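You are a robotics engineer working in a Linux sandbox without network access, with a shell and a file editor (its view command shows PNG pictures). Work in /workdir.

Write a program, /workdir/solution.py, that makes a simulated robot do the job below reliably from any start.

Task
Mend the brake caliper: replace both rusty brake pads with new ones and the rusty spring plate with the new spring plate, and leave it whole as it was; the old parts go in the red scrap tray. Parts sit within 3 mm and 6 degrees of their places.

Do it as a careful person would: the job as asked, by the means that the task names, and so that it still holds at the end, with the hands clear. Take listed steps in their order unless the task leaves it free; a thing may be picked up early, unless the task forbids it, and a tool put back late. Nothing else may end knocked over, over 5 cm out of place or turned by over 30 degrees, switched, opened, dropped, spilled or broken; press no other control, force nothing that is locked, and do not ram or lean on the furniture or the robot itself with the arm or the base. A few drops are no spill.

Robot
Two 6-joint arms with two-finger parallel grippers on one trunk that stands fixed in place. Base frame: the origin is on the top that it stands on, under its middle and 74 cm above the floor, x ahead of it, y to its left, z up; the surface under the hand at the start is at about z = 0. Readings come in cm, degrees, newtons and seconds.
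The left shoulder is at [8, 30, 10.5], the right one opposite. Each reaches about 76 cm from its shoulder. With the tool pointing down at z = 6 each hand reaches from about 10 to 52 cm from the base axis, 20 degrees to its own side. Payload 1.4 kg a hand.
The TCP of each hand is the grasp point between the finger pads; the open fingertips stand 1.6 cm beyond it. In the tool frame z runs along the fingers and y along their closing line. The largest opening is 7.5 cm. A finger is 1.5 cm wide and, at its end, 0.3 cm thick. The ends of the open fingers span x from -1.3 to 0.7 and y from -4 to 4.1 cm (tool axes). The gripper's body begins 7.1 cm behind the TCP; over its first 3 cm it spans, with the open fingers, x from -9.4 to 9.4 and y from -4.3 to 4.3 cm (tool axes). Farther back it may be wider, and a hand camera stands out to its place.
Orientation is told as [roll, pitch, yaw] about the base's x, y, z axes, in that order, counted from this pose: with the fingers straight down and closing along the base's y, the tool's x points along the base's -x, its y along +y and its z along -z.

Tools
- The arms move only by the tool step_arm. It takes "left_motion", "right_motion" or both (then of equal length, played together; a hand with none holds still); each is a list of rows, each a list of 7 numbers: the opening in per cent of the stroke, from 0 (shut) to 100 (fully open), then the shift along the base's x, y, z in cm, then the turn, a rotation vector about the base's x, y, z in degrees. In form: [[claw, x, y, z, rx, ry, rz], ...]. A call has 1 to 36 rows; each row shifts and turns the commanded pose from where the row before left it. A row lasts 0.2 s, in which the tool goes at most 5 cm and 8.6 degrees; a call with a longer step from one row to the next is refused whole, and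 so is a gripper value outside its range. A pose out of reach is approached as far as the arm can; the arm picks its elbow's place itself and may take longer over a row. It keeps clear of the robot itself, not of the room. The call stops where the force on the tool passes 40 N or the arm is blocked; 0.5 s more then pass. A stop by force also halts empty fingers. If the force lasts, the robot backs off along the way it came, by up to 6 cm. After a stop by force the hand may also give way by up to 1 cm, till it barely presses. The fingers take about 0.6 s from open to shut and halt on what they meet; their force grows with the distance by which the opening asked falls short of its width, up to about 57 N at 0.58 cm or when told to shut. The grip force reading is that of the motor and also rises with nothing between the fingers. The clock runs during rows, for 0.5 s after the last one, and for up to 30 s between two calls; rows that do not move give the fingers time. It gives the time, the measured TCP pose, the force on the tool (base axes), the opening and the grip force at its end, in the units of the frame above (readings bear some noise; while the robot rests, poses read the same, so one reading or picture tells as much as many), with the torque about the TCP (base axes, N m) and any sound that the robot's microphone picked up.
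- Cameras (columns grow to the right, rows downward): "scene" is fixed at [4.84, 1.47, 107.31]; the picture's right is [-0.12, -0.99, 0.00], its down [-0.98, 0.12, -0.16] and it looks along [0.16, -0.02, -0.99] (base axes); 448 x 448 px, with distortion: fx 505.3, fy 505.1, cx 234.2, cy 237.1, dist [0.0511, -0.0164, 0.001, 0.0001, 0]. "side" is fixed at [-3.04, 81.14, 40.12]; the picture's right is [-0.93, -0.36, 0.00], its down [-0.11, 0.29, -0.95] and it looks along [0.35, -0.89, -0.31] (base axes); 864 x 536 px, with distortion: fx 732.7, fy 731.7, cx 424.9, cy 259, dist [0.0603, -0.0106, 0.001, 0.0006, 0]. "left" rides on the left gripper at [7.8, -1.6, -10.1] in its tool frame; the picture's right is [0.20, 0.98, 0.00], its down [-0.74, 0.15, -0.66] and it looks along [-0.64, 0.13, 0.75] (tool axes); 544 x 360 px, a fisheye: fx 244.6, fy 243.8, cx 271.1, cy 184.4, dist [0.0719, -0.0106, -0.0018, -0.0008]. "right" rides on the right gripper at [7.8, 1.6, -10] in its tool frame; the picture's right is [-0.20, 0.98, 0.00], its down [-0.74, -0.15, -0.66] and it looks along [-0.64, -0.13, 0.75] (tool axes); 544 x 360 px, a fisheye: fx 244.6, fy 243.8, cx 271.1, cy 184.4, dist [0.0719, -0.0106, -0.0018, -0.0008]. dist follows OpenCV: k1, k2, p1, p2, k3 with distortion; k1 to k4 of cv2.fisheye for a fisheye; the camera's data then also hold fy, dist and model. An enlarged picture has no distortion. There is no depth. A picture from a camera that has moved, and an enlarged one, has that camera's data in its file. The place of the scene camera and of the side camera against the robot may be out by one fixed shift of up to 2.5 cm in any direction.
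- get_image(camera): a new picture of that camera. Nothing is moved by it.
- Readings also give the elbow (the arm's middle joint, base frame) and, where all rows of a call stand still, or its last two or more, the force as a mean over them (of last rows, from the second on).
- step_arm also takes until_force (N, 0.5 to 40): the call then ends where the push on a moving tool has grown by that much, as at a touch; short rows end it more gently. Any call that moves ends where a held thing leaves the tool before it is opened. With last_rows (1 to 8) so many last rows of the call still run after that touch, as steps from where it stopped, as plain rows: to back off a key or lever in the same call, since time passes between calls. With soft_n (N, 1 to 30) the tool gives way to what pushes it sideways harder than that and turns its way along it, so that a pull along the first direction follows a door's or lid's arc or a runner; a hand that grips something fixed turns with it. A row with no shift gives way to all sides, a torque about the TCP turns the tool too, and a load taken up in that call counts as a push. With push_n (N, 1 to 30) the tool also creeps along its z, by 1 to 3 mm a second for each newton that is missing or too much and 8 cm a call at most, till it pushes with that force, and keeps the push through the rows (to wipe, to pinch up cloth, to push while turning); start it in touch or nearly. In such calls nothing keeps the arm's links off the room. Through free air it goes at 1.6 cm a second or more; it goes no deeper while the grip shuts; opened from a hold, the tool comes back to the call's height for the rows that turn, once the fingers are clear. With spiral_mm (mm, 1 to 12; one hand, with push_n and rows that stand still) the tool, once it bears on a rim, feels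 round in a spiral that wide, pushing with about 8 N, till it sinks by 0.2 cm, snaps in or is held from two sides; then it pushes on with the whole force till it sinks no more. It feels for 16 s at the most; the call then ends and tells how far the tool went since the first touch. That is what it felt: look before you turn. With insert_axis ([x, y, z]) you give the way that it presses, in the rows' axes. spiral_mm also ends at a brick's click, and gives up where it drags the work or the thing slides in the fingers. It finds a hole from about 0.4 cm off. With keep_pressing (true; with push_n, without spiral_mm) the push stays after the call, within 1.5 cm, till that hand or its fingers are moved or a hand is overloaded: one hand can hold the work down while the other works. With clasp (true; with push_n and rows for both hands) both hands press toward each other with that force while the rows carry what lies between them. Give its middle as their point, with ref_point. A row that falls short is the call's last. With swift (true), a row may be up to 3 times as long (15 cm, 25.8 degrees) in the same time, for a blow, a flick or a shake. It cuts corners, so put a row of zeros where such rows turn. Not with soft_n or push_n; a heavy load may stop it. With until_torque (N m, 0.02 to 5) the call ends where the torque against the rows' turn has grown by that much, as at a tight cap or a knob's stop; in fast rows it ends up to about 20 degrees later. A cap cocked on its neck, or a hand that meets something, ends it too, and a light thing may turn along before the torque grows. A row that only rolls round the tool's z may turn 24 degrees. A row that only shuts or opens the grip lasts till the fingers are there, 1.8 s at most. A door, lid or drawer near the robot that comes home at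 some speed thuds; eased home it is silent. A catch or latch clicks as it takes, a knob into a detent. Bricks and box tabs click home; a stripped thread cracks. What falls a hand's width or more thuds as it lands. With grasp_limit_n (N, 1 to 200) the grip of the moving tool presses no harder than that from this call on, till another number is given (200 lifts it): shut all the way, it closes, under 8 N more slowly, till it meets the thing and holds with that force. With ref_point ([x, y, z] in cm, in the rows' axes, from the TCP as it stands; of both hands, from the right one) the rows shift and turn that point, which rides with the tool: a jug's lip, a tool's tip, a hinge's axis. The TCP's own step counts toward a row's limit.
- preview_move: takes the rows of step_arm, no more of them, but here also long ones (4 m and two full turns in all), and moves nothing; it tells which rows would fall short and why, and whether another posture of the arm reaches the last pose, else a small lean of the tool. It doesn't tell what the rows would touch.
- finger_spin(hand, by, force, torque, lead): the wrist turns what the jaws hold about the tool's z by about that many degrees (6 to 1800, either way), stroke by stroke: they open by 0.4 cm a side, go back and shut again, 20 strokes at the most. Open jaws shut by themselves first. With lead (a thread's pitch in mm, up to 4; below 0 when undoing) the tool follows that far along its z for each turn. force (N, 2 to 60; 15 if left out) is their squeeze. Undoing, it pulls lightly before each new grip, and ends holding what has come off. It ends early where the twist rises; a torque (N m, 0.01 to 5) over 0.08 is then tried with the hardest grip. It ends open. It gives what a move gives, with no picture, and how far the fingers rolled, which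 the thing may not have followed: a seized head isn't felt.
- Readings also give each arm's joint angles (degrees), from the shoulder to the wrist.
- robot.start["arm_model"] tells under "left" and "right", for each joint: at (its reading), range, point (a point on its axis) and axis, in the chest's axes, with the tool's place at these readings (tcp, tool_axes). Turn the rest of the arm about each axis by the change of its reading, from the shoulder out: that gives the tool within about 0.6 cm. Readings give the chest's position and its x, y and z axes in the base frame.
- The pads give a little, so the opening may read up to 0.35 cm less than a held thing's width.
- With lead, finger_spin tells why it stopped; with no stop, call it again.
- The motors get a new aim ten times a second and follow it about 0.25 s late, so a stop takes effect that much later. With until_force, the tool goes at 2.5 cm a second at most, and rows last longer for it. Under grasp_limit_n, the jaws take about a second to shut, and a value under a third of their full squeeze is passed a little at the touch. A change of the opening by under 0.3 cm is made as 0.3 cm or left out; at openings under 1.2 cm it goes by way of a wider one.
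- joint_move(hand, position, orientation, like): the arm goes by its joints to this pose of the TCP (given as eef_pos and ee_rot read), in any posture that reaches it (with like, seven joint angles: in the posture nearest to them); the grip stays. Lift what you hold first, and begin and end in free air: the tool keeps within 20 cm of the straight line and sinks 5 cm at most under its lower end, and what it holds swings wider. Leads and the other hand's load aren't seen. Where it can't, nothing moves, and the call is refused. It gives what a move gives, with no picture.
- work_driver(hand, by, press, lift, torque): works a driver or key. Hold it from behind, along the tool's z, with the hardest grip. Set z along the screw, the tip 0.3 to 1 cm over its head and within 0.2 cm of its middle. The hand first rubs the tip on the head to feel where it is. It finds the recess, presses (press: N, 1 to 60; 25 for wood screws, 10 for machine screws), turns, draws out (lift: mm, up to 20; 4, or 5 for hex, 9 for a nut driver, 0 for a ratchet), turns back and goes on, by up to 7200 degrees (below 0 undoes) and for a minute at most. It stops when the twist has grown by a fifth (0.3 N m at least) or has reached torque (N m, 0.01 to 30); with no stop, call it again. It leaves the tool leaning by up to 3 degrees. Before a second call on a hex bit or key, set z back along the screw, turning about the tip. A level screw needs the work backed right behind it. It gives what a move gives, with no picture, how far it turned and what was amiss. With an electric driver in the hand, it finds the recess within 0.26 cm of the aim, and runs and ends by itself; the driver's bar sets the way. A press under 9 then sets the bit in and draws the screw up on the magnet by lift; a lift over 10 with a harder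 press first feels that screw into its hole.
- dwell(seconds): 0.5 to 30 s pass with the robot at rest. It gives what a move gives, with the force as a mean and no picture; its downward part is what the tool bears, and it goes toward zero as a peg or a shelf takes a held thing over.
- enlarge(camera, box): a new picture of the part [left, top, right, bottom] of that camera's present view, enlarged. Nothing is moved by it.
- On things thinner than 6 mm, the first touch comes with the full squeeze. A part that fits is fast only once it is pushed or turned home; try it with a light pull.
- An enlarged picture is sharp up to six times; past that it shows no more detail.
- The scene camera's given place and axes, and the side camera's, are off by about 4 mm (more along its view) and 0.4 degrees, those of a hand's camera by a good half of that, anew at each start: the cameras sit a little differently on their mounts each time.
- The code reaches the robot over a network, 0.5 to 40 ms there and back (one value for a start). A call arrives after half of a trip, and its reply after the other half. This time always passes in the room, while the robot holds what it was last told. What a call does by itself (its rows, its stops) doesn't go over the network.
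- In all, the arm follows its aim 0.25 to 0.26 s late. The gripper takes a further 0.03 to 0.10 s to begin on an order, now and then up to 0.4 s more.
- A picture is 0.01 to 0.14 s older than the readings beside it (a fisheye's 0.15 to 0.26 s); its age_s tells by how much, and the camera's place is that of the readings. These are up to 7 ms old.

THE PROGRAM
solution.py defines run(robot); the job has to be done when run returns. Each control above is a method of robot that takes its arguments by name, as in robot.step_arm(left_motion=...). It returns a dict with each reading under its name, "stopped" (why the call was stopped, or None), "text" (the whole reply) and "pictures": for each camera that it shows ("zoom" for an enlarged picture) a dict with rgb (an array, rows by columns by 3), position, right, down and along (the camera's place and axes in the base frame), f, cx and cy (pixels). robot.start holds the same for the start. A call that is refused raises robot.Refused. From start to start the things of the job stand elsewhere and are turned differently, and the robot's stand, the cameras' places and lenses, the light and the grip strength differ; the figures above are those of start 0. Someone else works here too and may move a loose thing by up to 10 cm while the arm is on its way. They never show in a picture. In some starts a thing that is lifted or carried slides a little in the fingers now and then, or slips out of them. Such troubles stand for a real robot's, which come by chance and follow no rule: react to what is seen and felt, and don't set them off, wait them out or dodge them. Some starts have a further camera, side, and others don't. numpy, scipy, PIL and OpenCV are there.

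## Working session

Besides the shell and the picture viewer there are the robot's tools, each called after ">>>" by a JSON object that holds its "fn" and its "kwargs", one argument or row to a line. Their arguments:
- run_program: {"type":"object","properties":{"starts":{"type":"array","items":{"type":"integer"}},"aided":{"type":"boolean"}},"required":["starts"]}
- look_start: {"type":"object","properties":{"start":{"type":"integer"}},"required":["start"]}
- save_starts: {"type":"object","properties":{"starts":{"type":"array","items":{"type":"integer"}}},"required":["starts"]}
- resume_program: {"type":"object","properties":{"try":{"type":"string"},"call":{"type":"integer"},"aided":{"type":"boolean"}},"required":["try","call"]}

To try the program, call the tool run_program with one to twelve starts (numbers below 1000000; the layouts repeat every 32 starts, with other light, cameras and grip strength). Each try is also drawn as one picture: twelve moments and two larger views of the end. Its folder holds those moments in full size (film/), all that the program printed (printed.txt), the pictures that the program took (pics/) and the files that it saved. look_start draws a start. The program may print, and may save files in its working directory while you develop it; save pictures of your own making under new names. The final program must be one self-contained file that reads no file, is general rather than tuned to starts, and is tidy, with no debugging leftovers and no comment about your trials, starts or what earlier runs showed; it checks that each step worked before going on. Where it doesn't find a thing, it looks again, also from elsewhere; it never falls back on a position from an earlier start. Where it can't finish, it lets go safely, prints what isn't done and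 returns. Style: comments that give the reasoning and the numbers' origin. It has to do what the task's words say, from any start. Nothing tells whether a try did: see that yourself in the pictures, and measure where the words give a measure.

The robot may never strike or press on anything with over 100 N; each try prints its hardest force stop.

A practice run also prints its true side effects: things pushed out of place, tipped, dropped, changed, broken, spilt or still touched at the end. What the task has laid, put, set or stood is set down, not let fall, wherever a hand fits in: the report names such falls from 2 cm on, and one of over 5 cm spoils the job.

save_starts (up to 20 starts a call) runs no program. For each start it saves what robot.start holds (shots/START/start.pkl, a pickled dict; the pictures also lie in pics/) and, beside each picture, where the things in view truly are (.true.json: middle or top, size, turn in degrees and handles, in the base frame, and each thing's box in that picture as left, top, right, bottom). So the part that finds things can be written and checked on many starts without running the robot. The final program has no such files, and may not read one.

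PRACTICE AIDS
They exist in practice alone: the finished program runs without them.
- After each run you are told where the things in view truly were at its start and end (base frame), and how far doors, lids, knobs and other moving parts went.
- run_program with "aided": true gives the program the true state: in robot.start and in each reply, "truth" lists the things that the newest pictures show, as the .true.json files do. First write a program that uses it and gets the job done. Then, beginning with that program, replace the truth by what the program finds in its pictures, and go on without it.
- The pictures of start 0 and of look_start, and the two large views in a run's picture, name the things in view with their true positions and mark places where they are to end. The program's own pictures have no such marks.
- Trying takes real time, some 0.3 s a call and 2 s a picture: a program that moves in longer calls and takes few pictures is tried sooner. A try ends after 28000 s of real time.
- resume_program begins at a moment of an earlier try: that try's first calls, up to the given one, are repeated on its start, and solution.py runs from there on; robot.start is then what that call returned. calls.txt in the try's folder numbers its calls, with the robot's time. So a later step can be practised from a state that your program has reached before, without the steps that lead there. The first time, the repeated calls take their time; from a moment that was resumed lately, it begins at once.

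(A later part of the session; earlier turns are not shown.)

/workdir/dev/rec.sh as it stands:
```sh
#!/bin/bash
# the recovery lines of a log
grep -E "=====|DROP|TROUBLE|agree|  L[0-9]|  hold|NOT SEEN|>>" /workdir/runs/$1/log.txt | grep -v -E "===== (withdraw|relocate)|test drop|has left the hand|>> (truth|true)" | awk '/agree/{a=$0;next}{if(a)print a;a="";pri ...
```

>>> {"fn": "run_program", "kwargs": {
  "starts": [171,173,178,181,183,185,186,189,191,167,176,179]
}}

```text
start 171: the program ran to its end; ended at 636 s after 502 calls; force stops 0; side effects: none; picture: runs/030_start171/film.png
truly, at the start (base frame, cm): new blue brake pad middle [31.0, 21.7, 4.8], turned -84.0 degrees; new blue brake pad middle [30.4, 27.3, 4.8], turned 96.0 degrees; new spring plate middle [33.6, 44.8, 1.7], turned -59.0 degrees; pad pin middle [27.7, 6.1, 8.4], turned -90.0 degrees; pad pin middle [35.3, 6.1, 8.4], turned -90.0 degrees; rusty brake pad middle [31.5, 5.2, 7.2], turned -90.0 degrees; rusty brake pad middle [31.5, 8.8, 7.2], turned 90.0 degrees; rusty spring plate middle [31.5, 7.0, 8.9], turned -90.0 degrees; red scrap tray inside top [35.0, -24.5, 0.4], turned -90.0 degrees; red scrap tray middle [35.0, -24.5, 1.8], turned -90.0 degrees; pad holder middle [30.7, 24.5, 1.2], turned -84.0 degrees; leaflet middle [57.6, 21.1, 13.3], turned -93.0 degrees; caliper brush middle [62.9, -35.5, 1.9], turned -81.0 degrees; caliper cleaner aerosol middle [67.0, 62.0, 10.0], turned -82.0 degrees
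truly, at the end (base frame, cm): new blue brake pad middle [31.5, 5.2, 7.2], turned -90.0 degrees; new blue brake pad middle [31.5, 8.8, 7.2], turned 90.0 degrees; new spring plate middle [31.5, 7.1, 8.9], turned 90.0 degrees; pad pin middle [27.7, 6.1, 8.4], turned 178.0 degrees; pad pin middle [35.3, 6.1, 8.4], turned -180.0 degrees; rusty brake pad middle [40.2, -30.1, 1.2], turned -92.0 degrees; rusty brake pad middle [29.7, -30.2, 1.2], turned 88.0 degrees; rusty spring plate middle [29.5, -17.4, 2.1], turned -90.0 degrees; red scrap tray inside top [35.0, -24.5, 0.4], turned -90.0 degrees; pad holder middle [30.7, 24.5, 1.2], turned -84.0 degrees; red scrap tray middle [35.0, -24.5, 1.8], turned -90.0 degrees
The caliper is mended, and the old parts are in the tray.

start 173: the program ran to its end; ended at 570 s after 471 calls; force stops 0; side effects: none; picture: runs/030_start173/film.png
truly, at the start (base frame, cm): new blue brake pad middle [21.5, -16.1, 4.8], turned -43.0 degrees; new blue brake pad middle [17.4, -12.2, 4.8], turned 137.0 degrees; new spring plate middle [34.5, -6.3, 1.7], turned -51.0 degrees; pad pin middle [36.5, -25.6, 8.4], turned -45.0 degrees; pad pin middle [41.8, -20.2, 8.4], turned -45.0 degrees; rusty brake pad middle [39.8, -23.6, 7.2], turned -45.0 degrees; rusty brake pad middle [37.2, -21.0, 7.2], turned 135.0 degrees; rusty spring plate middle [38.5, -22.3, 8.9], turned -45.0 degrees; red scrap tray inside top [63.3, -42.1, 0.4], turned -45.0 degrees; pad paste tub middle [33.2, 31.8, 2.8], turned -57.0 degrees; caliper cleaner aerosol middle [24.7, 41.7, 10.0], turned -37.0 degrees; pad holder middle [19.5, -14.1, 1.2], turned -43.0 degrees; red scrap tray middle [63.3, -42.1, 1.8], turned -45.0 degrees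; leaflet middle [56.6, -0.1, 13.3], turned -43.0 degrees
truly, at the end (base frame, cm): new blue brake pad middle [39.8, -23.5, 7.2], turned -45.0 degrees; new blue brake pad middle [37.2, -21.0, 7.2], turned 135.0 degrees; new spring plate middle [38.6, -22.2, 8.9], turned -45.0 degrees; pad pin middle [36.5, -25.6, 8.4], turned -130.0 degrees; pad pin middle [41.8, -20.2, 8.4], turned 44.0 degrees; rusty brake pad middle [71.0, -42.0, 1.2], turned -44.0 degrees; rusty brake pad middle [64.2, -49.8, 1.2], turned 136.0 degrees; rusty spring plate middle [54.5, -40.8, 2.1], turned -49.0 degrees; red scrap tray inside top [63.3, -42.1, 0.4], turned -45.0 degrees; caliper cleaner aerosol middle [24.7, 41.7, 10.0], turned -37.0 degrees; pad paste tub middle [33.2, 31.8, 2.8], turned -57.0 degrees; pad holder middle [19.5, -14.1, 1.2], turned -43.0 degrees
The caliper is mended, and the old parts are in the tray.

start 178: the program ran to its end; ended at 618 s after 487 calls; force stops 0; side effects: none; picture: runs/030_start178/film.png
truly, at the start (base frame, cm): new blue brake pad middle [38.6, 28.2, 4.8], turned -121.0 degrees; new blue brake pad middle [41.4, 33.0, 4.8], turned 59.0 degrees; new spring plate middle [40.9, 46.3, 1.7], turned 55.0 degrees; pad pin middle [27.7, 6.1, 8.4], turned -90.0 degrees; pad pin middle [35.3, 6.1, 8.4], turned -90.0 degrees; rusty brake pad middle [31.5, 5.2, 7.2], turned -90.0 degrees; rusty brake pad middle [31.5, 8.8, 7.2], turned 90.0 degrees; rusty spring plate middle [31.5, 7.0, 8.9], turned -90.0 degrees; red scrap tray inside top [35.0, -24.5, 0.4], turned -90.0 degrees; pad holder middle [40.0, 30.6, 1.2], turned -121.0 degrees; red scrap tray middle [35.0, -24.5, 1.8], turned -90.0 degrees; caliper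 brush middle [62.9, -35.5, 1.9], turned -81.0 degrees; leaflet middle [62.2, 8.1, 13.3], turned -90.0 degrees; pad paste tub middle [66.0, 49.0, 2.8], turned -102.0 degrees; caliper cleaner aerosol middle [67.0, 62.0, 10.0], turned -82.0 degrees
truly, at the end (base frame, cm): new blue brake pad middle [31.6, 5.2, 7.2], turned -90.0 degrees; new blue brake pad middle [31.5, 8.8, 7.2], turned 90.0 degrees; new spring plate middle [31.4, 7.1, 8.9], turned -90.0 degrees; pad pin middle [27.7, 6.1, 8.4], turned 1.0 degrees; pad pin middle [35.3, 6.1, 8.4], turned 1.0 degrees; rusty brake pad middle [39.9, -30.2, 1.2], turned -121.0 degrees; rusty brake pad middle [30.0, -30.7, 1.9], turned -2.0 degrees; rusty spring plate middle [29.5, -17.6, 2.1], turned -89.0 degrees; red scrap tray inside top [35.0, -24.7, 0.4], turned -90.0 degrees; pad holder middle [40.0, 30.6, 1.2], turned -120.0 degrees; red scrap tray middle [35.0, -24.7, 1.8], turned -90.0 degrees
The caliper is mended, and the old parts are in the tray.

start 181: the program ran to its end; ended at 626 s after 563 calls; force stops 0; side effects: none; picture: runs/030_start181/film.png
truly, at the start (base frame, cm): new blue brake pad middle [24.7, 22.3, 4.8], turned -92.0 degrees; new blue brake pad middle [24.9, 27.9, 4.8], turned 88.0 degrees; new spring plate middle [40.2, 27.0, 1.7], turned -47.0 degrees; pad pin middle [27.7, 6.1, 8.4], turned -90.0 degrees; pad pin middle [35.3, 6.1, 8.4], turned -90.0 degrees; rusty brake pad middle [31.5, 5.2, 7.2], turned -90.0 degrees; rusty brake pad middle [31.5, 8.8, 7.2], turned 90.0 degrees; rusty spring plate middle [31.5, 7.0, 8.9], turned -90.0 degrees; red scrap tray inside top [35.0, -24.5, 0.4], turned -90.0 degrees; red scrap tray middle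 [35.0, -24.5, 1.8], turned -90.0 degrees; pad holder middle [24.8, 25.1, 1.2], turned -92.0 degrees; caliper brush middle [62.9, -35.5, 1.9], turned -81.0 degrees; pad paste tub middle [66.0, 49.0, 2.8], turned -102.0 degrees; leaflet middle [59.5, -0.2, 13.3], turned -90.0 degrees; caliper cleaner aerosol middle [67.0, 62.0, 10.0], turned -82.0 degrees
truly, at the end (base frame, cm): new blue brake pad middle [31.6, 5.2, 7.2], turned -90.0 degrees; new blue brake pad middle [31.5, 8.8, 7.2], turned 90.0 degrees; new spring plate middle [31.6, 7.0, 8.9], turned -90.0 degrees; pad pin middle [27.7, 6.1, 8.4], turned 0.0 degrees; pad pin middle [35.3, 6.1, 8.4], turned 180.0 degrees; rusty brake pad middle [40.5, -29.9, 1.2], turned 83.0 degrees; rusty brake pad middle [29.9, -30.6, 1.2], turned 90.0 degrees; rusty spring plate middle [29.8, -17.5, 2.1], turned -91.0 degrees; red scrap tray inside top [35.0, -24.5, 0.4], turned -90.0 degrees; pad holder middle [24.8, 25.1, 1.2], turned -92.0 degrees; red scrap tray middle [35.0, -24.5, 1.8], turned -90.0 degrees
The caliper is mended, and the old parts are in the tray.

start 183: the program ran to its end; ended at 2406 s after 758 calls; force stops 0; side effects: wb caliper spray tipped; wb pad paste tipped; wb caliper spray on the floor; wb pad paste on the floor; wb pad paste was pushed out of place; wb caliper spray was pushed out of place; picture: runs/030_start183/film.png
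truly, at the start (base frame, cm): new blue brake pad middle [27.4, 22.3, 4.8], turned -73.0 degrees; new blue brake pad middle [25.8, 27.7, 4.8], turned 107.0 degrees; new spring plate middle [32.4, 38.5, 1.7], turned 62.0 degrees; pad pin middle [27.7, 6.1, 8.4], turned -90.0 degrees; pad pin middle [35.3, 6.1, 8.4], turned -90.0 degrees; rusty brake pad middle [31.5, 5.2, 7.2], turned -90.0 degrees; rusty brake pad middle [31.5, 8.8, 7.2], turned 90.0 degrees; rusty spring plate middle [31.5, 7.0, 8.9], turned -90.0 degrees; red scrap tray inside top [35.0, -24.5, 0.4], turned -90.0 degrees; red scrap tray middle [35.0, -24.5, 1.8], turned -90.0 degrees; pad holder middle [26.6, 25.0, 1.2], turned -73.0 degrees; leaflet middle [58.4, 19.1, 13.3], turned -104.0 degrees; caliper brush middle [62.9, -35.5, 1.9], turned -81.0 degrees; pad paste tub middle [66.0, 49.0, 2.8], turned -102.0 degrees; caliper cleaner aerosol middle [67.0, 62.0, 10.0], turned -82.0 degrees
truly, at the end (base frame, cm): new blue brake pad middle [27.4, 22.3, 4.8], turned -73.0 degrees; new blue brake pad middle [25.8, 27.7, 4.8], turned 107.0 degrees; new spring plate middle [32.4, 38.5, 1.7], turned 62.0 degrees; pad pin middle [9.3, 53.5, 0.5], turned 163.0 degrees; pad pin middle [14.7, 6.2, 0.5], turned -150.0 degrees; rusty brake pad middle [40.4, -29.9, 1.2], turned -58.0 degrees; rusty brake pad middle [21.2, 50.9, 4.4], turned 144.0 degrees; rusty spring plate middle [29.5, -21.2, 2.1], turned -91.0 degrees; red scrap tray inside top [35.0, -24.5, 0.4], turned -90.0 degrees; pad holder middle [26.6, 25.0, 1.2], turned -73.0 degrees; red scrap tray middle [35.0, -24.5, 1.8], turned -90.0 degrees; leaflet middle [49.7, 66.7, 13.3], turned -148.0 degrees
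Gave up: not found: tray.
Not done: scrap a rusty pad, fit a new pad, fit a new pad, fit a new spring plate, put back a pin, put back a pin.

start 185: the program ran to its end; ended at 609 s after 507 calls; force stops 0; side effects: none; picture: runs/030_start185/film.png
truly, at the start (base frame, cm): new blue brake pad middle [15.5, -13.6, 4.8], turned -64.0 degrees; new blue brake pad middle [13.0, -8.6, 4.8], turned 116.0 degrees; new spring plate middle [8.7, 11.7, 1.7], turned 4.0 degrees; pad pin middle [36.5, -25.6, 8.4], turned -45.0 degrees; pad pin middle [41.8, -20.2, 8.4], turned -45.0 degrees; rusty brake pad middle [39.8, -23.6, 7.2], turned -45.0 degrees; rusty brake pad middle [37.2, -21.0, 7.2], turned 135.0 degrees; rusty spring plate middle [38.5, -22.3, 8.9], turned -45.0 degrees; red scrap tray inside top [63.3, -42.1, 0.4], turned -45.0 degrees; pad paste tub middle [33.2, 31.8, 2.8], turned -57.0 degrees; caliper cleaner aerosol middle [24.7, 41.7, 10.0], turned -37.0 degrees; leaflet middle [51.5, -0.7, 13.3], turned -34.0 degrees; red scrap tray middle [63.3, -42.1, 1.8], turned -45.0 degrees; pad holder middle [14.2, -11.1, 1.2], turned -64.0 degrees; sleeve case middle [74.6, 46.5, 16.8], turned 140.0 degrees; sleeve case lid middle [73.6, 45.4, 22.3], turned to -0.0 degrees (shut 0.0, open 105.0)
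truly, at the end (base frame, cm): new blue brake pad middle [39.8, -23.6, 7.2], turned -45.0 degrees; new blue brake pad middle [37.3, -21.0, 7.2], turned 135.0 degrees; new spring plate middle [38.6, -22.3, 8.9], turned 134.0 degrees; pad pin middle [36.5, -25.6, 8.4], turned 45.0 degrees; pad pin middle [41.8, -20.2, 8.4], turned -137.0 degrees; rusty brake pad middle [71.1, -42.4, 1.2], turned -45.0 degrees; rusty brake pad middle [64.0, -49.8, 1.2], turned 135.0 degrees; rusty spring plate middle [54.4, -40.3, 2.1], turned -47.0 degrees; red scrap tray inside top [63.3, -42.1, 0.4], turned -45.0 degrees; caliper cleaner aerosol middle [24.7, 41.7, 10.0], turned -37.0 degrees; pad paste tub middle [33.2, 31.8, 2.8], turned -57.0 degrees
truly, parts that move: sleeve case lid turns from 0 (shut) to 105 (open) degrees: -0 at the start, -0 to -0 on the way, -0 at the end
The caliper is mended, and the old parts are in the tray.

start 186: the program ran to its end; ended at 771 s after 661 calls; force stops 0; side effects: none; picture: runs/030_start186/film.png
truly, at the start (base frame, cm): new blue brake pad middle [37.3, 21.5, 4.8], turned -112.0 degrees; new blue brake pad middle [39.4, 26.7, 4.8], turned 68.0 degrees; new spring plate middle [35.3, 40.1, 1.7], turned -106.0 degrees; pad pin middle [27.7, 6.1, 8.4], turned -90.0 degrees; pad pin middle [35.3, 6.1, 8.4], turned -90.0 degrees; rusty brake pad middle [31.5, 5.2, 7.2], turned -90.0 degrees; rusty brake pad middle [31.5, 8.8, 7.2], turned 90.0 degrees; rusty spring plate middle [31.5, 7.0, 8.9], turned -90.0 degrees; red scrap tray inside top [35.0, -24.5, 0.4], turned -90.0 degrees; pad holder middle [38.3, 24.1, 1.2], turned -112.0 degrees; red scrap tray middle [35.0, -24.5, 1.8], turned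 -90.0 degrees; caliper brush middle [62.9, -35.5, 1.9], turned -81.0 degrees; leaflet middle [59.2, 5.7, 13.3], turned -90.0 degrees; pad paste tub middle [66.0, 49.0, 2.8], turned -102.0 degrees; caliper cleaner aerosol middle [67.0, 62.0, 10.0], turned -82.0 degrees
truly, at the end (base frame, cm): new blue brake pad middle [31.5, 5.3, 7.2], turned -90.0 degrees; new blue brake pad middle [31.5, 8.8, 7.2], turned 90.0 degrees; new spring plate middle [31.6, 7.1, 8.9], turned 90.0 degrees; pad pin middle [27.7, 6.1, 8.4], turned 0.0 degrees; pad pin middle [35.3, 6.1, 8.4], turned 8.0 degrees; rusty brake pad middle [40.4, -29.9, 1.2], turned -90.0 degrees; rusty brake pad middle [29.9, -30.2, 1.2], turned 89.0 degrees; rusty spring plate middle [29.6, -17.6, 2.1], turned -90.0 degrees; red scrap tray inside top [35.0, -24.5, 0.4], turned -90.0 degrees; red scrap tray middle [35.0, -24.5, 1.8], turned -90.0 degrees; pad holder middle [38.4, 24.1, 1.2], turned -112.0 degrees
The caliper is mended, and the old parts are in the tray.

start 189: the program ran to its end; ended at 647 s after 507 calls; force stops 0; side effects: none; picture: runs/030_start189/film.png
truly, at the start (base frame, cm): new blue brake pad middle [39.3, 19.9, 4.8], turned -108.0 degrees; new blue brake pad middle [41.0, 25.2, 4.8], turned 72.0 degrees; new spring plate middle [47.7, 43.4, 1.7], turned 46.0 degrees; pad pin middle [27.7, 6.1, 8.4], turned -90.0 degrees; pad pin middle [35.3, 6.1, 8.4], turned -90.0 degrees; rusty brake pad middle [31.5, 5.2, 7.2], turned -90.0 degrees; rusty brake pad middle [31.5, 8.8, 7.2], turned 90.0 degrees; rusty spring plate middle [31.5, 7.0, 8.9], turned -90.0 degrees; red scrap tray inside top [35.0, -24.5, 0.4], turned -90.0 degrees; pad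 holder middle [40.1, 22.5, 1.2], turned -108.0 degrees; red scrap tray middle [35.0, -24.5, 1.8], turned -90.0 degrees; caliper brush middle [62.9, -35.5, 1.9], turned -81.0 degrees; leaflet middle [60.6, 9.5, 13.3], turned -91.0 degrees; pad paste tub middle [66.0, 49.0, 2.8], turned -102.0 degrees; caliper cleaner aerosol middle [67.0, 62.0, 10.0], turned -82.0 degrees
truly, at the end (base frame, cm): new blue brake pad middle [31.5, 5.2, 7.2], turned -90.0 degrees; new blue brake pad middle [31.5, 8.8, 7.2], turned 90.0 degrees; new spring plate middle [31.6, 7.0, 8.9], turned -90.0 degrees; pad pin middle [27.7, 6.1, 8.4], turned -179.0 degrees; pad pin middle [35.3, 6.1, 8.4], turned -178.0 degrees; rusty brake pad middle [40.3, -29.9, 1.2], turned -91.0 degrees; rusty brake pad middle [29.9, -30.2, 1.2], turned 89.0 degrees; rusty spring plate middle [29.5, -17.5, 2.1], turned -90.0 degrees; red scrap tray inside top [35.0, -24.5, 0.4], turned -90.0 degrees; red scrap tray middle [35.0, -24.5, 1.8], turned -90.0 degrees; pad holder middle [40.1, 22.5, 1.2], turned -108.0 degrees
The caliper is mended, and the old parts are in the tray.

start 191: the program ran to its end; ended at 760 s after 686 calls; force stops 0; side effects: none; picture: runs/030_start191/film.png
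truly, at the start (base frame, cm): new blue brake pad middle [35.1, 20.4, 4.8], turned -89.0 degrees; new blue brake pad middle [35.0, 26.0, 4.8], turned 91.0 degrees; new spring plate middle [17.8, 9.8, 1.7], turned -8.0 degrees; pad pin middle [27.7, 6.1, 8.4], turned -90.0 degrees; pad pin middle [35.3, 6.1, 8.4], turned -90.0 degrees; rusty brake pad middle [31.5, 5.2, 7.2], turned -90.0 degrees; rusty brake pad middle [31.5, 8.8, 7.2], turned 90.0 degrees; rusty spring plate middle [31.5, 7.0, 8.9], turned -90.0 degrees; red scrap tray inside top [35.0, -24.5, 0.4], turned -90.0 degrees; red scrap tray middle [35.0, -24.5, 1.8], turned -90.0 degrees; pad holder middle [35.0, 23.2, 1.2], turned -89.0 degrees; leaflet middle [56.4, 17.1, 13.3], turned -96.0 degrees; caliper brush middle [62.9, -35.5, 1.9], turned -81.0 degrees; pad paste tub middle [66.0, 49.0, 2.8], turned -102.0 degrees; caliper cleaner aerosol middle [67.0, 62.0, 10.0], turned -82.0 degrees
truly, at the end (base frame, cm): new blue brake pad middle [31.5, 5.1, 7.2], turned -90.0 degrees; new blue brake pad middle [31.5, 8.8, 7.2], turned 90.0 degrees; new spring plate middle [31.6, 7.0, 8.9], turned -89.0 degrees; pad pin middle [27.7, 6.1, 8.4], turned 180.0 degrees; pad pin middle [35.3, 6.1, 8.4], turned 0.0 degrees; rusty brake pad middle [40.0, -30.0, 1.2], turned -92.0 degrees; rusty brake pad middle [29.8, -30.2, 1.2], turned 88.0 degrees; rusty spring plate middle [29.6, -16.9, 2.1], turned -92.0 degrees; red scrap tray inside top [35.0, -24.5, 0.4], turned -90.0 degrees; red scrap tray middle [35.0, -24.5, 1.8], turned -90.0 degrees; pad holder middle [35.0, 23.2, 1.2], turned -90.0 degrees
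The caliper is mended, and the old parts are in the tray.

start 167: the program ran to its end; ended at 750 s after 698 calls; force stops 0; side effects: none; picture: runs/030_start167/film.png
truly, at the start (base frame, cm): new blue brake pad middle [30.2, 20.8, 4.8], turned -97.0 degrees; new blue brake pad middle [30.9, 26.3, 4.8], turned 83.0 degrees; new spring plate middle [27.6, 36.6, 1.7], turned 65.0 degrees; pad pin middle [27.7, 6.1, 8.4], turned -90.0 degrees; pad pin middle [35.3, 6.1, 8.4], turned -90.0 degrees; rusty brake pad middle [31.5, 5.2, 7.2], turned -90.0 degrees; rusty brake pad middle [31.5, 8.8, 7.2], turned 90.0 degrees; rusty spring plate middle [31.5, 7.0, 8.9], turned -90.0 degrees; red scrap tray inside top [35.0, -24.5, 0.4], turned -90.0 degrees; red scrap tray middle [35.0, -24.5, 1.8], turned -90.0 degrees; pad holder middle [30.5, 23.5, 1.2], turned -97.0 degrees; leaflet middle [56.3, 16.2, 13.3], turned -95.0 degrees; caliper brush middle [62.9, -35.5, 1.9], turned -81.0 degrees; caliper cleaner aerosol middle [67.0, 62.0, 10.0], turned -82.0 degrees
truly, at the end (base frame, cm): new blue brake pad middle [31.5, 5.2, 7.2], turned -90.0 degrees; new blue brake pad middle [31.5, 8.8, 7.2], turned 90.0 degrees; new spring plate middle [31.5, 7.1, 8.9], turned -90.0 degrees; pad pin middle [27.7, 6.1, 8.4], turned 1.0 degrees; pad pin middle [35.3, 6.1, 8.4], turned 180.0 degrees; rusty brake pad middle [40.3, -29.7, 1.2], turned -92.0 degrees; rusty brake pad middle [29.7, -30.1, 1.2], turned 88.0 degrees; rusty spring plate middle [29.7, -17.2, 2.1], turned -91.0 degrees; red scrap tray inside top [35.0, -24.5, 0.4], turned -90.0 degrees; pad holder middle [30.5, 23.5, 1.2], turned -97.0 degrees; red scrap tray middle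 [35.0, -24.5, 1.8], turned -90.0 degrees
The caliper is mended, and the old parts are in the tray.

start 176: the program ran to its end; ended at 643 s after 484 calls; force stops 0; side effects: none; picture: runs/030_start176/film.png
truly, at the start (base frame, cm): new blue brake pad middle [15.8, -9.5, 4.8], turned -61.0 degrees; new blue brake pad middle [13.1, -4.6, 4.8], turned 119.0 degrees; new spring plate middle [12.0, 19.0, 1.7], turned 114.0 degrees; pad pin middle [29.4, -25.6, 8.4], turned -45.0 degrees; pad pin middle [34.8, -20.2, 8.4], turned -45.0 degrees; rusty brake pad middle [32.8, -23.6, 7.2], turned -45.0 degrees; rusty brake pad middle [30.2, -21.0, 7.2], turned 135.0 degrees; rusty spring plate middle [31.5, -22.3, 8.9], turned -45.0 degrees; red scrap tray inside top [56.2, -42.1, 0.4], turned -45.0 degrees; pad paste tub middle [26.2, 31.8, 2.8], turned -57.0 degrees; caliper cleaner aerosol middle [17.7, 41.7, 10.0], turned -37.0 degrees; leaflet middle [58.1, -5.0, 13.3], turned -47.0 degrees; red scrap tray middle [56.2, -42.1, 1.8], turned -45.0 degrees; pad holder middle [14.5, -7.0, 1.2], turned -61.0 degrees; sleeve case middle [67.5, 46.5, 16.8], turned 140.0 degrees; sleeve case lid middle [66.5, 45.4, 22.3], turned to -0.0 degrees (shut 0.0, open 105.0)
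truly, at the end (base frame, cm): new blue brake pad middle [32.8, -23.5, 7.2], turned -45.0 degrees; new blue brake pad middle [30.1, -21.0, 7.2], turned 135.0 degrees; new spring plate middle [31.3, -22.2, 8.9], turned -45.0 degrees; pad pin middle [29.4, -25.6, 8.4], turned 45.0 degrees; pad pin middle [34.8, -20.2, 8.4], turned -128.0 degrees; rusty brake pad middle [64.3, -41.7, 1.2], turned 123.0 degrees; rusty brake pad middle [56.8, -49.9, 1.2], turned 137.0 degrees; rusty spring plate middle [47.4, -40.8, 2.1], turned -46.0 degrees; red scrap tray inside top [56.2, -42.1, 0.4], turned -45.0 degrees; caliper cleaner aerosol middle [17.7, 41.7, 10.0], turned -37.0 degrees; pad paste tub middle [26.2, 31.8, 2.8], turned -57.0 degrees
truly, parts that move: sleeve case lid turns from 0 (shut) to 105 (open) degrees: -0 at the start, -0 to -0 on the way, -0 at the end
The caliper is mended, and the old parts are in the tray.

start 179: the program ran to its end; ended at 575 s after 504 calls; force stops 0; side effects: none; picture: runs/030_start179/film.png
truly, at the start (base frame, cm): new blue brake pad middle [36.2, 27.4, 4.8], turned -101.0 degrees; new blue brake pad middle [37.3, 32.8, 4.8], turned 79.0 degrees; new spring plate middle [23.4, 37.5, 1.7], turned 13.0 degrees; pad pin middle [27.7, 6.1, 8.4], turned -90.0 degrees; pad pin middle [35.3, 6.1, 8.4], turned -90.0 degrees; rusty brake pad middle [31.5, 5.2, 7.2], turned -90.0 degrees; rusty brake pad middle [31.5, 8.8, 7.2], turned 90.0 degrees; rusty spring plate middle [31.5, 7.0, 8.9], turned -90.0 degrees; red scrap tray inside top [35.0, -24.5, 0.4], turned -90.0 degrees; pad holder middle [36.7, 30.1, 1.2], turned -101.0 degrees; red scrap tray middle [35.0, -24.5, 1.8], turned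 -90.0 degrees; caliper brush middle [62.9, -35.5, 1.9], turned -81.0 degrees; pad paste tub middle [66.0, 49.0, 2.8], turned -102.0 degrees; leaflet middle [61.8, 1.3, 13.3], turned -93.0 degrees; caliper cleaner aerosol middle [67.0, 62.0, 10.0], turned -82.0 degrees
truly, at the end (base frame, cm): new blue brake pad middle [31.5, 5.2, 7.2], turned -90.0 degrees; new blue brake pad middle [31.5, 8.8, 7.2], turned 90.0 degrees; new spring plate middle [31.5, 7.1, 8.9], turned -90.0 degrees; pad pin middle [27.7, 6.1, 8.4], turned 0.0 degrees; pad pin middle [35.3, 6.1, 8.4], turned 0.0 degrees; rusty brake pad middle [40.1, -29.8, 1.2], turned 89.0 degrees; rusty brake pad middle [29.9, -30.3, 1.2], turned 88.0 degrees; rusty spring plate middle [29.6, -17.3, 2.1], turned -90.0 degrees; red scrap tray inside top [35.0, -24.5, 0.4], turned -90.0 degrees; pad holder middle [36.7, 30.1, 1.2], turned -102.0 degrees; red scrap tray middle [35.0, -24.5, 1.8], turned -90.0 degrees
The caliper is mended, and the old parts are in the tray.
```

```bash
cd /workdir && cp -r src dev/src_030 && for d in runs/030_*; do echo "$d $(grep -c TROUBLE $d/log.txt)"; grep TROUBLE $d/log.txt | head -4 | cut -c1-170; done; dev/rec.sh 030_start183 150 | head -70
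```

```text
runs/030_start167 3
TROUBLE a pin did not find its hole @persist,g,fit_pin,thread_pin #467
TROUBLE a pin did not find its hole @persist,g,fit_pin,thread_pin #521
TROUBLE a pin did not find its hole @persist,g,fit_pin,thread_pin #590
runs/030_start171 0
runs/030_start173 2
TROUBLE the move was stopped: stopped in row 1 (right hand): the held thing left the tool; the commanded pose is now the measured one @lift,play,play,send #208
TROUBLE the part has left the hand @sail,play,play,send #209
runs/030_start176 0
runs/030_start178 0
runs/030_start179 0
runs/030_start181 1
TROUBLE a pin did not find its hole @persist,g,fit_pin,thread_pin #500
runs/030_start183 11
TROUBLE the move was stopped: stopped in row 2 (left hand): the held thing left the tool; the commanded pose is now the measured one @bear,play,play,send #131
TROUBLE the part has left the hand @sail,play,play,send #132
TROUBLE the tray is not where it was @persist,persist,g,scrap #228
TROUBLE not found: tray @g,scrap,g,seek #313
runs/030_start185 3
TROUBLE no free way was found @persist,g,fit_spring,go #334
TROUBLE no free way was found @persist,g,fit_spring,go #337
TROUBLE no free way was found @persist,g,fit_spring,go #340
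runs/030_start186 3
TROUBLE a pin did not find its hole @persist,g,fit_pin,thread_pin #408
TROUBLE a pin did not find its hole @persist,g,fit_pin,thread_pin #457
TROUBLE a pin did not find its hole @persist,g,fit_pin,thread_pin #498
runs/030_start189 2
TROUBLE the move was stopped: stopped in row 4 (left hand): the held thing left the tool; the commanded pose is now the measured one @sail,play,play,send #433
TROUBLE the part has left the hand @sail,play,play,send #434
runs/030_start191 3
TROUBLE the move was stopped: stopped in row 2 (left hand): the arm was blocked; the commanded pose is now the measured one @bear,play,play,send #409
TROUBLE a pin did not find its hole @persist,g,fit_pin,thread_pin #468
TROUBLE a pin did not find its hole @persist,g,fit_pin,thread_pin #527
===== seek caliper #4 9s
===== calibrate #10 63s
===== seek tray pad holder new spring plate #44 165s
===== remove_pin pin #73 316s
   >> heard: pop
===== lay_down  #96 352s
===== remove_pin pin #108 379s
   >> heard: pop
   >> stopped in row 2 (left hand): the held thing left the tool; the commanded pose is now the measured one
TROUBLE the move was stopped: stopped in row 2 (left hand): the held thing left the tool; the commanded pose is now the measured one @bear,play,play,s
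  L037_PIN close [36.57 -3.46  7.15] 3 truth []
     agree 0.59 [35.58  1.35  8.56] up [-0.03 -0.05  1.  ] apart 1.07 6s
===== remove_pin pin #143 446s
===== lay_down  #155 465s
===== scrap rusty spring plate #165 484s
===== scrap rusty pad #195 534s
===== seek tray #218 569s
   >> heard: thud, thud, thud
TROUBLE the tray is not where it was @persist,persist,g,scrap #228
===== scrap rusty pad #229 642s
===== scrap rusty pad #242 669s
===== seek tray #266 705s
TROUBLE not found: tray @g,scrap,g,seek #313
===== scrap rusty pad #314 1228s
===== seek tray #320 1248s
TROUBLE not found: tray @g,scrap,g,seek #367
===== scrap rusty pad #368 1746s
===== seek tray #374 1765s
TROUBLE not found: tray @g,scrap,g,seek #422
===== lay_down  #425 2224s
===== scrap rusty pad #436 2235s
===== pick rusty pad  #436 2235s
  hold wanted 0.5 tip [-0.25  0.    6.6 ] dir [ 0.   -0.34 -0.94] world dir [ 0.2   0.28 -0.94] x [-0.55 -0.76 -0.35] 0s
===== seek tray #454 2258s
TROUBLE not found: tray @g,scrap,g,seek #503
===== scrap rusty pad #504 2698s
===== seek tray #510 2711s
TROUBLE not found: tray @g,scrap,g,seek #557
===== scrap rusty pad #558 3107s
===== seek tray #564 3123s
TROUBLE not found: tray @g,scrap,g,seek #611
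===== lay_down  #614 3523s
===== scrap rusty pad #626 3537s
===== pick rusty pad  #626 3537s
  hold wanted 0.5 tip [-0.25  0.    6.6 ] dir [ 0.   -0.34 -0.94] world dir [ 0.2   0.28 -0.94] x [-0.55 -0.76 -0.34] 0s
===== seek tray #645 3564s
TROUBLE not found: tray @g,scrap,g,seek #693
===== scrap rusty pad #694 3982s
===== seek tray #699 3996s
TROUBLE not found: tray @g,scrap,g,seek #746
===== stand_back #746 4392s
===== lay_down #747 4394s
```

View /workdir/runs/030_start183/film.png

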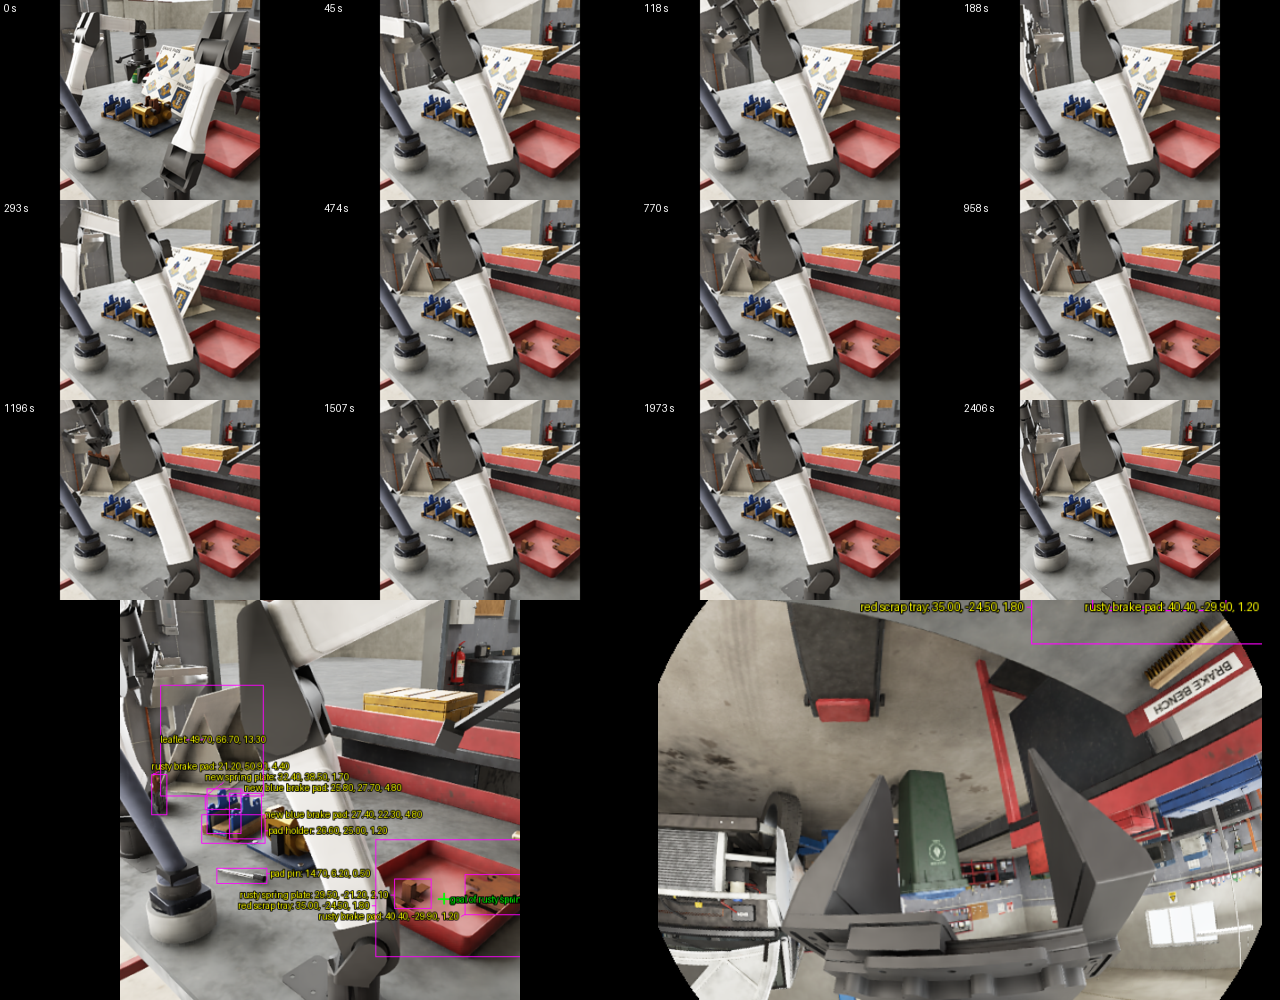

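```bash
cd /workdir && grep -c "did not find its hole" runs/02[56]_*/log.txt | grep -v ":0"; awk '/===== fit_pin/{p=1} p' runs/030_start186/log.txt | grep -v "settle    glide" | cut -c1-150 | head -60
```

```text
===== fit_pin pin #350 792s
===== pick pin  #350 792s
  hold wanted 1.26 tip [ 1.46  0.   -0.5 ] dir [ 0.12  0.   -0.99] world dir [ 0.1   0.14 -0.99] x [-0.58 -0.8  -0.17] 0s
    reaches   travel T [-47.01  -7.88   6.4 ] e [-0.04 -0.1   0.05] [0.2 0.4 0. ] f [ 0. -1.  3.] w 2.85  #351
  f072_PIN sight 0.61 318 [ 0.01 -0.35  0.06 -0.01 -0.11 -0.18]
    close_on  push   T [-46.58  -7.55   3.22] e [ 0.21 -0.1   0.02] [-0.4 -0.5 -0. ] f [ 0. -2.  4.] w 2.85  #356
    close_on  push   T [-46.58  -7.64   1.93] e [ 0.19 -0.14  0.01] [-0.3 -0.5  0.1] f [ 1. -0.  3.] w 2.85  #357
    pick      lift   H [-45.83  -8.21   1.53] e [-0.01  0.03  0.02] [0. 0. 0.] f [-0.  1. -4.] w 1.14  #359
    pick      lift   H [-45.71  -8.28   2.25] e [ 0.1  -0.03 -0.02] [-0.3 -0.3  0. ] f [-1.  1. -4.] w 1.14  #360
    pick      lift   H [-45.79  -8.28   2.99] e [ 0.01 -0.04 -0.03] [-0.2 -0.3  0.1] f [ 1.  1. -4.] w 1.14  #361
    pick      lift   H [-45.7   -8.27   3.72] e [ 0.11 -0.02 -0.05] [-0.3 -0.3 -0.1] f [-1. -0. -3.] w 1.14  #362
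  f073_PIN sight_held 0.57 333 [-0.1  -0.03  0.13 -0.    1.99  0.16]
  grip change [ 0.09 -0.02 -0.1  -0.02  1.99 -0.16]
    reaches   travel H [ 7.02 -4.73 13.32] e [ 0.03 -0.07 -0.09] [ 0.   0.4 -0.2] f [7. 3. 3.] w 1.14  #366
  f074_CALIPER sight_caliper 0.49 615 [ 0.08 -0.04  0.    0.01 -0.37  0.06]
    thread_pi glide  H [14.23 -4.51 11.29] e [-0.25 -0.18 -0.16] [-0.4  0.9  0.1] f [ 3.  2. -0.] w 1.14  #369
  f075_PIN sight_held 0.54 355 [-0.12  0.    0.12  0.01  2.96 -0.02]
  f076_PIN sight_held 0.56 352 [-0.13 -0.   -0.09 -0.01 -4.69  0.01]
  grip change [ 0.12 -0.   -0.06 -0.    3.31 -0.01]
    thread_pi glide  H [13.86 -3.97  8.46] e [-0.13 -0.16 -0.03] [-0.4  0.6  0.2] f [9. 3. 1.] w 1.14  #372
    thread_pi push   H [12.66 -3.77  8.5 ] e [0.06 0.03 0.02] [-0.1  0.   0.1] f [9. 3. 1.] w 1.14  #376
    thread_pi push   H [12.17 -3.73  8.52] e [0.17 0.07 0.04] [ 0.  -0.3  0. ] f [9. 2. 2.] w 1.14  #377
    thread_pi push   H [12.09 -3.61  8.57] e [0.67 0.18 0.12] [ 0.3 -1.4 -0. ] f [9. 2. 1.] w 1.14  #378
    thread_pi push   H [12.59 -3.86  8.76] e [-0.01 -0.   -0.07] [-0.   0.2  0. ] f [9. 2. 2.] w 1.14  #381
    thread_pi push   H [12.17 -3.81  8.75] e [ 0.17  0.04 -0.07] [ 0.1 -0.1 -0.1] f [9. 4. 2.] w 1.14  #382
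    thread_pi push   H [12.1  -3.7   8.79] e [ 0.68  0.15 -0.01] [ 0.2 -1.2 -0.1] f [10.  4.  1.] w 1.14  #383
    thread_pi push   H [12.64 -3.71  8.02] e [ 0.04  0.03 -0.12] [-0.1  0.2  0.1] f [8. 3. 2.] w 1.14  #387
    thread_pi push   H [12.16 -3.58  8.  ] e [ 0.16  0.16 -0.13] [-0.1 -0.1 -0. ] f [10.  3.  2.] w 1.14  #388
    thread_pi push   H [12.07 -3.51  8.03] e [ 0.65  0.22 -0.07] [ 0.4 -1.3  0.1] f [8. 3. 3.] w 1.14  #389
    thread_pi push   H [12.57 -3.61  8.41] e [-0.03 -0.1  -0.13] [-0.2 -0.   0. ] f [9. 2. 2.] w 1.14  #391
    thread_pi push   H [12.15 -3.56  8.45] e [ 0.15 -0.06 -0.07] [ 0.1 -0.3 -0.1] f [10.  4.  2.] w 1.14  #392
    thread_pi push   H [12.09 -3.43  8.48] e [ 0.66  0.06 -0.02] [ 0.2 -1.5 -0.1] f [10.  3.  3.] w 1.14  #393
    thread_pi push   H [12.55 -4.11  8.29] e [-0.04 -0.   -0.14] [-0.1  0.3  0.3] f [8. 3. 1.] w 1.14  #395
    thread_pi push   H [12.17 -4.06  8.32] e [ 0.17  0.03 -0.11] [ 0.  -0.2  0. ] f [9. 3. 1.] w 1.14  #396
    thread_pi push   H [12.1  -3.97  8.35] e [ 0.67  0.11 -0.05] [ 0.3 -1.4 -0.2] f [9. 3. 1.] w 1.14  #397
    thread_pi push   H [12.58 -3.9   9.06] e [-0.02  0.02 -0.11] [ 0. -0.  0.] f [9. 4. 2.] w 1.14  #401
    thread_pi push   H [12.21 -3.97  9.12] e [ 0.21 -0.05 -0.05] [ 0.  -0.  -0.2] f [9. 3. 3.] w 1.14  #402
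    thread_pi push   H [12.03 -3.87  9.25] e [0.61 0.05 0.11] [ 0.1 -1.2  0. ] f [9. 2. 4.] w 1.14  #403
    thread_pi push   H [12.64 -3.73  7.68] e [ 0.04 -0.05 -0.11] [-0.1  0.1 -0. ] f [7. 4. 1.] w 1.14  #405
    thread_pi push   H [12.17 -3.72  7.7 ] e [ 0.17 -0.05 -0.09] [ 0.2 -0.2 -0.1] f [9. 2. 2.] w 1.14  #406
    thread_pi push   H [12.09 -3.61  7.76] e [ 0.67  0.07 -0.01] [ 0.3 -1.2 -0. ] f [10.  2.  1.] w 1.14  #407
    thread_pi glide  H [14.   -3.72  8.52] e [-0.    0.07  0.04] [ 0.3 -0.2  0. ] f [-9. -3. -3.] w 1.14  #408
TROUBLE a pin did not find its hole @persist,g,fit_pin,thread_pin #408
===== withdraw #408 872s
    withdraw  glide  H [13.85 -3.82  8.43] e [-0.15 -0.09 -0.1 ] [-0.2  0.4  0.2] f [ 2.  2. -0.] w 1.14  #409
===== fit_pin pin #409 874s
  f077_PIN sight_held 0.59 344 [ 0.03  0.01 -0.02 -0.   -0.52 -0.09]
  grip change [-0.03  0.01  0.01  0.02 -0.52  0.08]
    reaches   travel H [ 7.1  -3.7  13.48] e [0.1  0.09 0.01] [ 0.5 -0.2 -0. ] f [-1. -1.  1.] w 1.14  #412
  f078_CALIPER sight_caliper 0.40 735 [ 0.08 -0.15 -0.04 -0.05 -0.03 -0.28]
    thread_pi glide  H [14.47 -3.87 11.5 ] e [-0.04 -0.08  0.03] [ 0.3 -0.2 -0.1] f [-10.  -4.  -4.] w 1.14  #415
  f079_PIN sight_held 0.57 350 [-0.01 -0.01  0.03  0.    0.4   0.06]
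  grip change [ 0.01 -0.01 -0.02 -0.01  0.4  -0.06]
    thread_pi glide  H [14.05 -3.82  8.33] e [ 0.06 -0.02 -0.16] [-0.1  0.5  0. ] f [11.  5.  2.] w 1.14  #418
    thread_pi push   H [12.6  -3.68  8.45] e [-0.    0.13 -0.03] [0.  0.2 0.1] f [9. 5. 2.] w 1.14  #420
    thread_pi push   H [12.16 -3.75  8.45] e [ 0.16  0.04 -0.02] [ 0.1 -0.2  0. ] f [9. 5. 1.] w 1.14  #421
    thread_pi push   H [12.07 -3.65  8.5 ] e [0.65 0.14 0.05] [ 0.2 -1.4  0.1] f [10.  4.  2.] w 1.14  #422
    thread_pi push   H [12.54 -3.88  8.66] e [-0.05 -0.07 -0.17] [-0.2  0.3  0.1] f [9. 4. 2.] w 1.14  #427
    thread_pi push   H [12.17 -3.78  8.67] e [ 0.16  0.01 -0.15] [ 0.1 -0.2 -0. ] f [9. 5. 2.] w 1.14  #428
    thread_pi push   H [12.08 -3.66  8.7 ] e [ 0.65  0.13 -0.1 ] [ 0.4 -1.4 -0.1] f [9. 3. 2.] w 1.14  #429
```

```bash
cd /workdir && for d in runs/026_* runs/030_*; do echo -n "${d#runs/} "; awk '/===== fit_pin/{p=1; printf " |"} p&&/PIN sight_held/{printf " %s", $3} p&&/grip change/{gsub(/[\[\]]/," "); printf "(%s)", $7} p&&/did not find/{printf " X"}' $d/log.txt | cut -c1-210; echo; done | grep -v '^$'; grep -n "def sight_held" -A22 dev/src_026/i_sight.py
```

```text
026_start129  | |
026_start131  | |
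026_start136  | | |
026_start138  | |
026_start140  | |
026_start142 
026_start145  | |
026_start148  | |
026_start150  | |
026_start152  | |
026_start155 
026_start158 
030_start167  | 0.64(0.39) 0.57(-0.58) | 0.65(1.51) 0.55 0.58 0.59(2.47) X | 0.58(-0.1) 0.54 0.56(1.65) X | 0.59(0.86) 0.56(0.17) X 0.60(0.01) 0.65(-2.28) | 0.64(1.51) 0.56(1.4)
030_start171  | 0.68(1.83) 0.53 0.54 0.55(2.37) | 0.66(1.17) 0.57(0.59)
030_start173  | 0.59(-0.01) 0.64(-1.22) | 0.71(-0.21) 0.67(-1.85)
030_start176  | 0.61(-0.39) 0.69(0.1) | 0.66(-0.15) 0.73(-0.05)
030_start178  | 0.73(0.77) 0.64(0.85) | 0.55(1.22) 0.57(1.21)
030_start179  | 0.62(3.63) 0.67(0.35) | 0.69(1.05) 0.52 0.54(2.96)
030_start181  | 0.57(1.47) 0.65(1.87) | 0.69(1.03) 0.53 0.55 0.56(3.68) X | 0.57(-0.11) 0.68(-0.65)
030_start183 
030_start185  | 0.56(-0.34) 0.52 0.52(2.32) | 0.66(1.64) 0.50 0.51(0.33)
030_start186  | 0.57(1.99) 0.54 0.56(3.31) X | 0.59(-0.52) 0.57(0.4) X | 0.55 0.56(3.22) 0.53 0.54(0.46) X 0.51 0.52(2.11) 0.63(-1.1) | 0.47 0.51 0.55(-1.52) 0.53 0.54 0.55(4.32) | 0.71(1.65) 0.57(1.93)
030_start189  | 0.48 0.49(0.62) 0.61(2.25) | 0.49 0.51 0.55(-1.43) | 0.56(1.78) 0.54(0.77)
030_start191  | 0.55 0.58(1.56) 0.49 0.52 0.54(4.74) | 0.48 0.50(-0.78) 0.66(0.09) X | 0.62(1.21) 0.64(0.14) X 0.59(1.22) 0.61(-1.85) | 0.55(-4.95) 0.45 0.48 0.53(7.18) | 0.68(2.23) 0.57(2.06)
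87:    def sight_held(self):
88-        """Set right how the held thing lies in the fingers, between which it can slide and swivel."""
89-        thing, pinch = self.plan.held, move(z=1.0)
90-        pic, fits = self.picture(thing, 0.5), []
91-        prior = doubt([0.3, 0.03, 0.3, 0.2, 5, 0.2], inv(self.plan.grip) @ pinch)
92-        for angle in (0, 8, -8, 16, -16, 24, -24):
93-            guess = self.arm.T @ pinch @ turn(y=angle) @ inv(pinch) @ self.plan.grip
94-            fits.append(self.fit(pic, thing, 0.25 if angle == 0 else 0.6, prior, guess))
95-            if fits[0].score > 0.55:
96-                break
97-        fit = max(fits, key=lambda f: f.score)
98-        if fit.score > SEEN:
99-            self.plan.grip = inv(self.arm.T) @ fit.T
100-        return fit.score > SEEN
101-
102-    # -- things whose places are not known
103-
104-    def views(self):
105-        """The cameras to search with, in turn; the arm moves on before each of its views."""
106-        self.park()
107-        yield from self.stands
108-        for lookout in LOOKOUTS:
109-            try:
```

```bash
cd /workdir && for d in runs/025_* runs/026_*; do echo -n "${d#runs/} "; awk '/===== fit_pin/{p=1; printf " |"} p&&/PIN/&&/held/{gsub(/[\[\]]/," "); printf " %s(%s)", $3,$9} p&&/thread_pi push/{n++} /===== /{if(n)printf " n=%d",n; n=0} p&&/did not find/{printf " X"}' $d/log.txt | cut -c1-210; echo; done | grep -v '^$'; grep -m3 PIN runs/026_start129/log.txt
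```

```text
025_start100  | | n=9 n=10
025_start102  | | n=9 n=9
025_start104  | | n=9 n=10
025_start106  | | n=12 n=9
025_start111  | | n=10 n=10
025_start113 
025_start115  | | n=12 n=9
025_start118 
025_start124  | | | | |
025_start96  | | n=12 n=9
025_start97  | | n=9 n=9
025_start98  | | n=9 n=12
026_start129  | | n=9 n=10
026_start131  | | n=10 n=10
026_start136  | | n=10 n=10 |
026_start138  | | n=9 n=9
026_start140  | | n=10 n=10
026_start142 
026_start145  | | n=10 n=13
026_start148  | | n=11 n=11
026_start150  | | n=9 n=9
026_start152  | | n=10 n=10
026_start155 
026_start158 
  f027_PIN sight_held 0.56 339 [-0.17 -0.01  0.23  0.    4.06  0.17]
  f028_PIN sight_held 0.70 355 [ 0.02 -0.01 -0.03  0.01  3.31 -0.07]
  f029_PIN sight 0.54 321 [ 0.34  0.17  0.29  0.08 -0.21  0.52]
```

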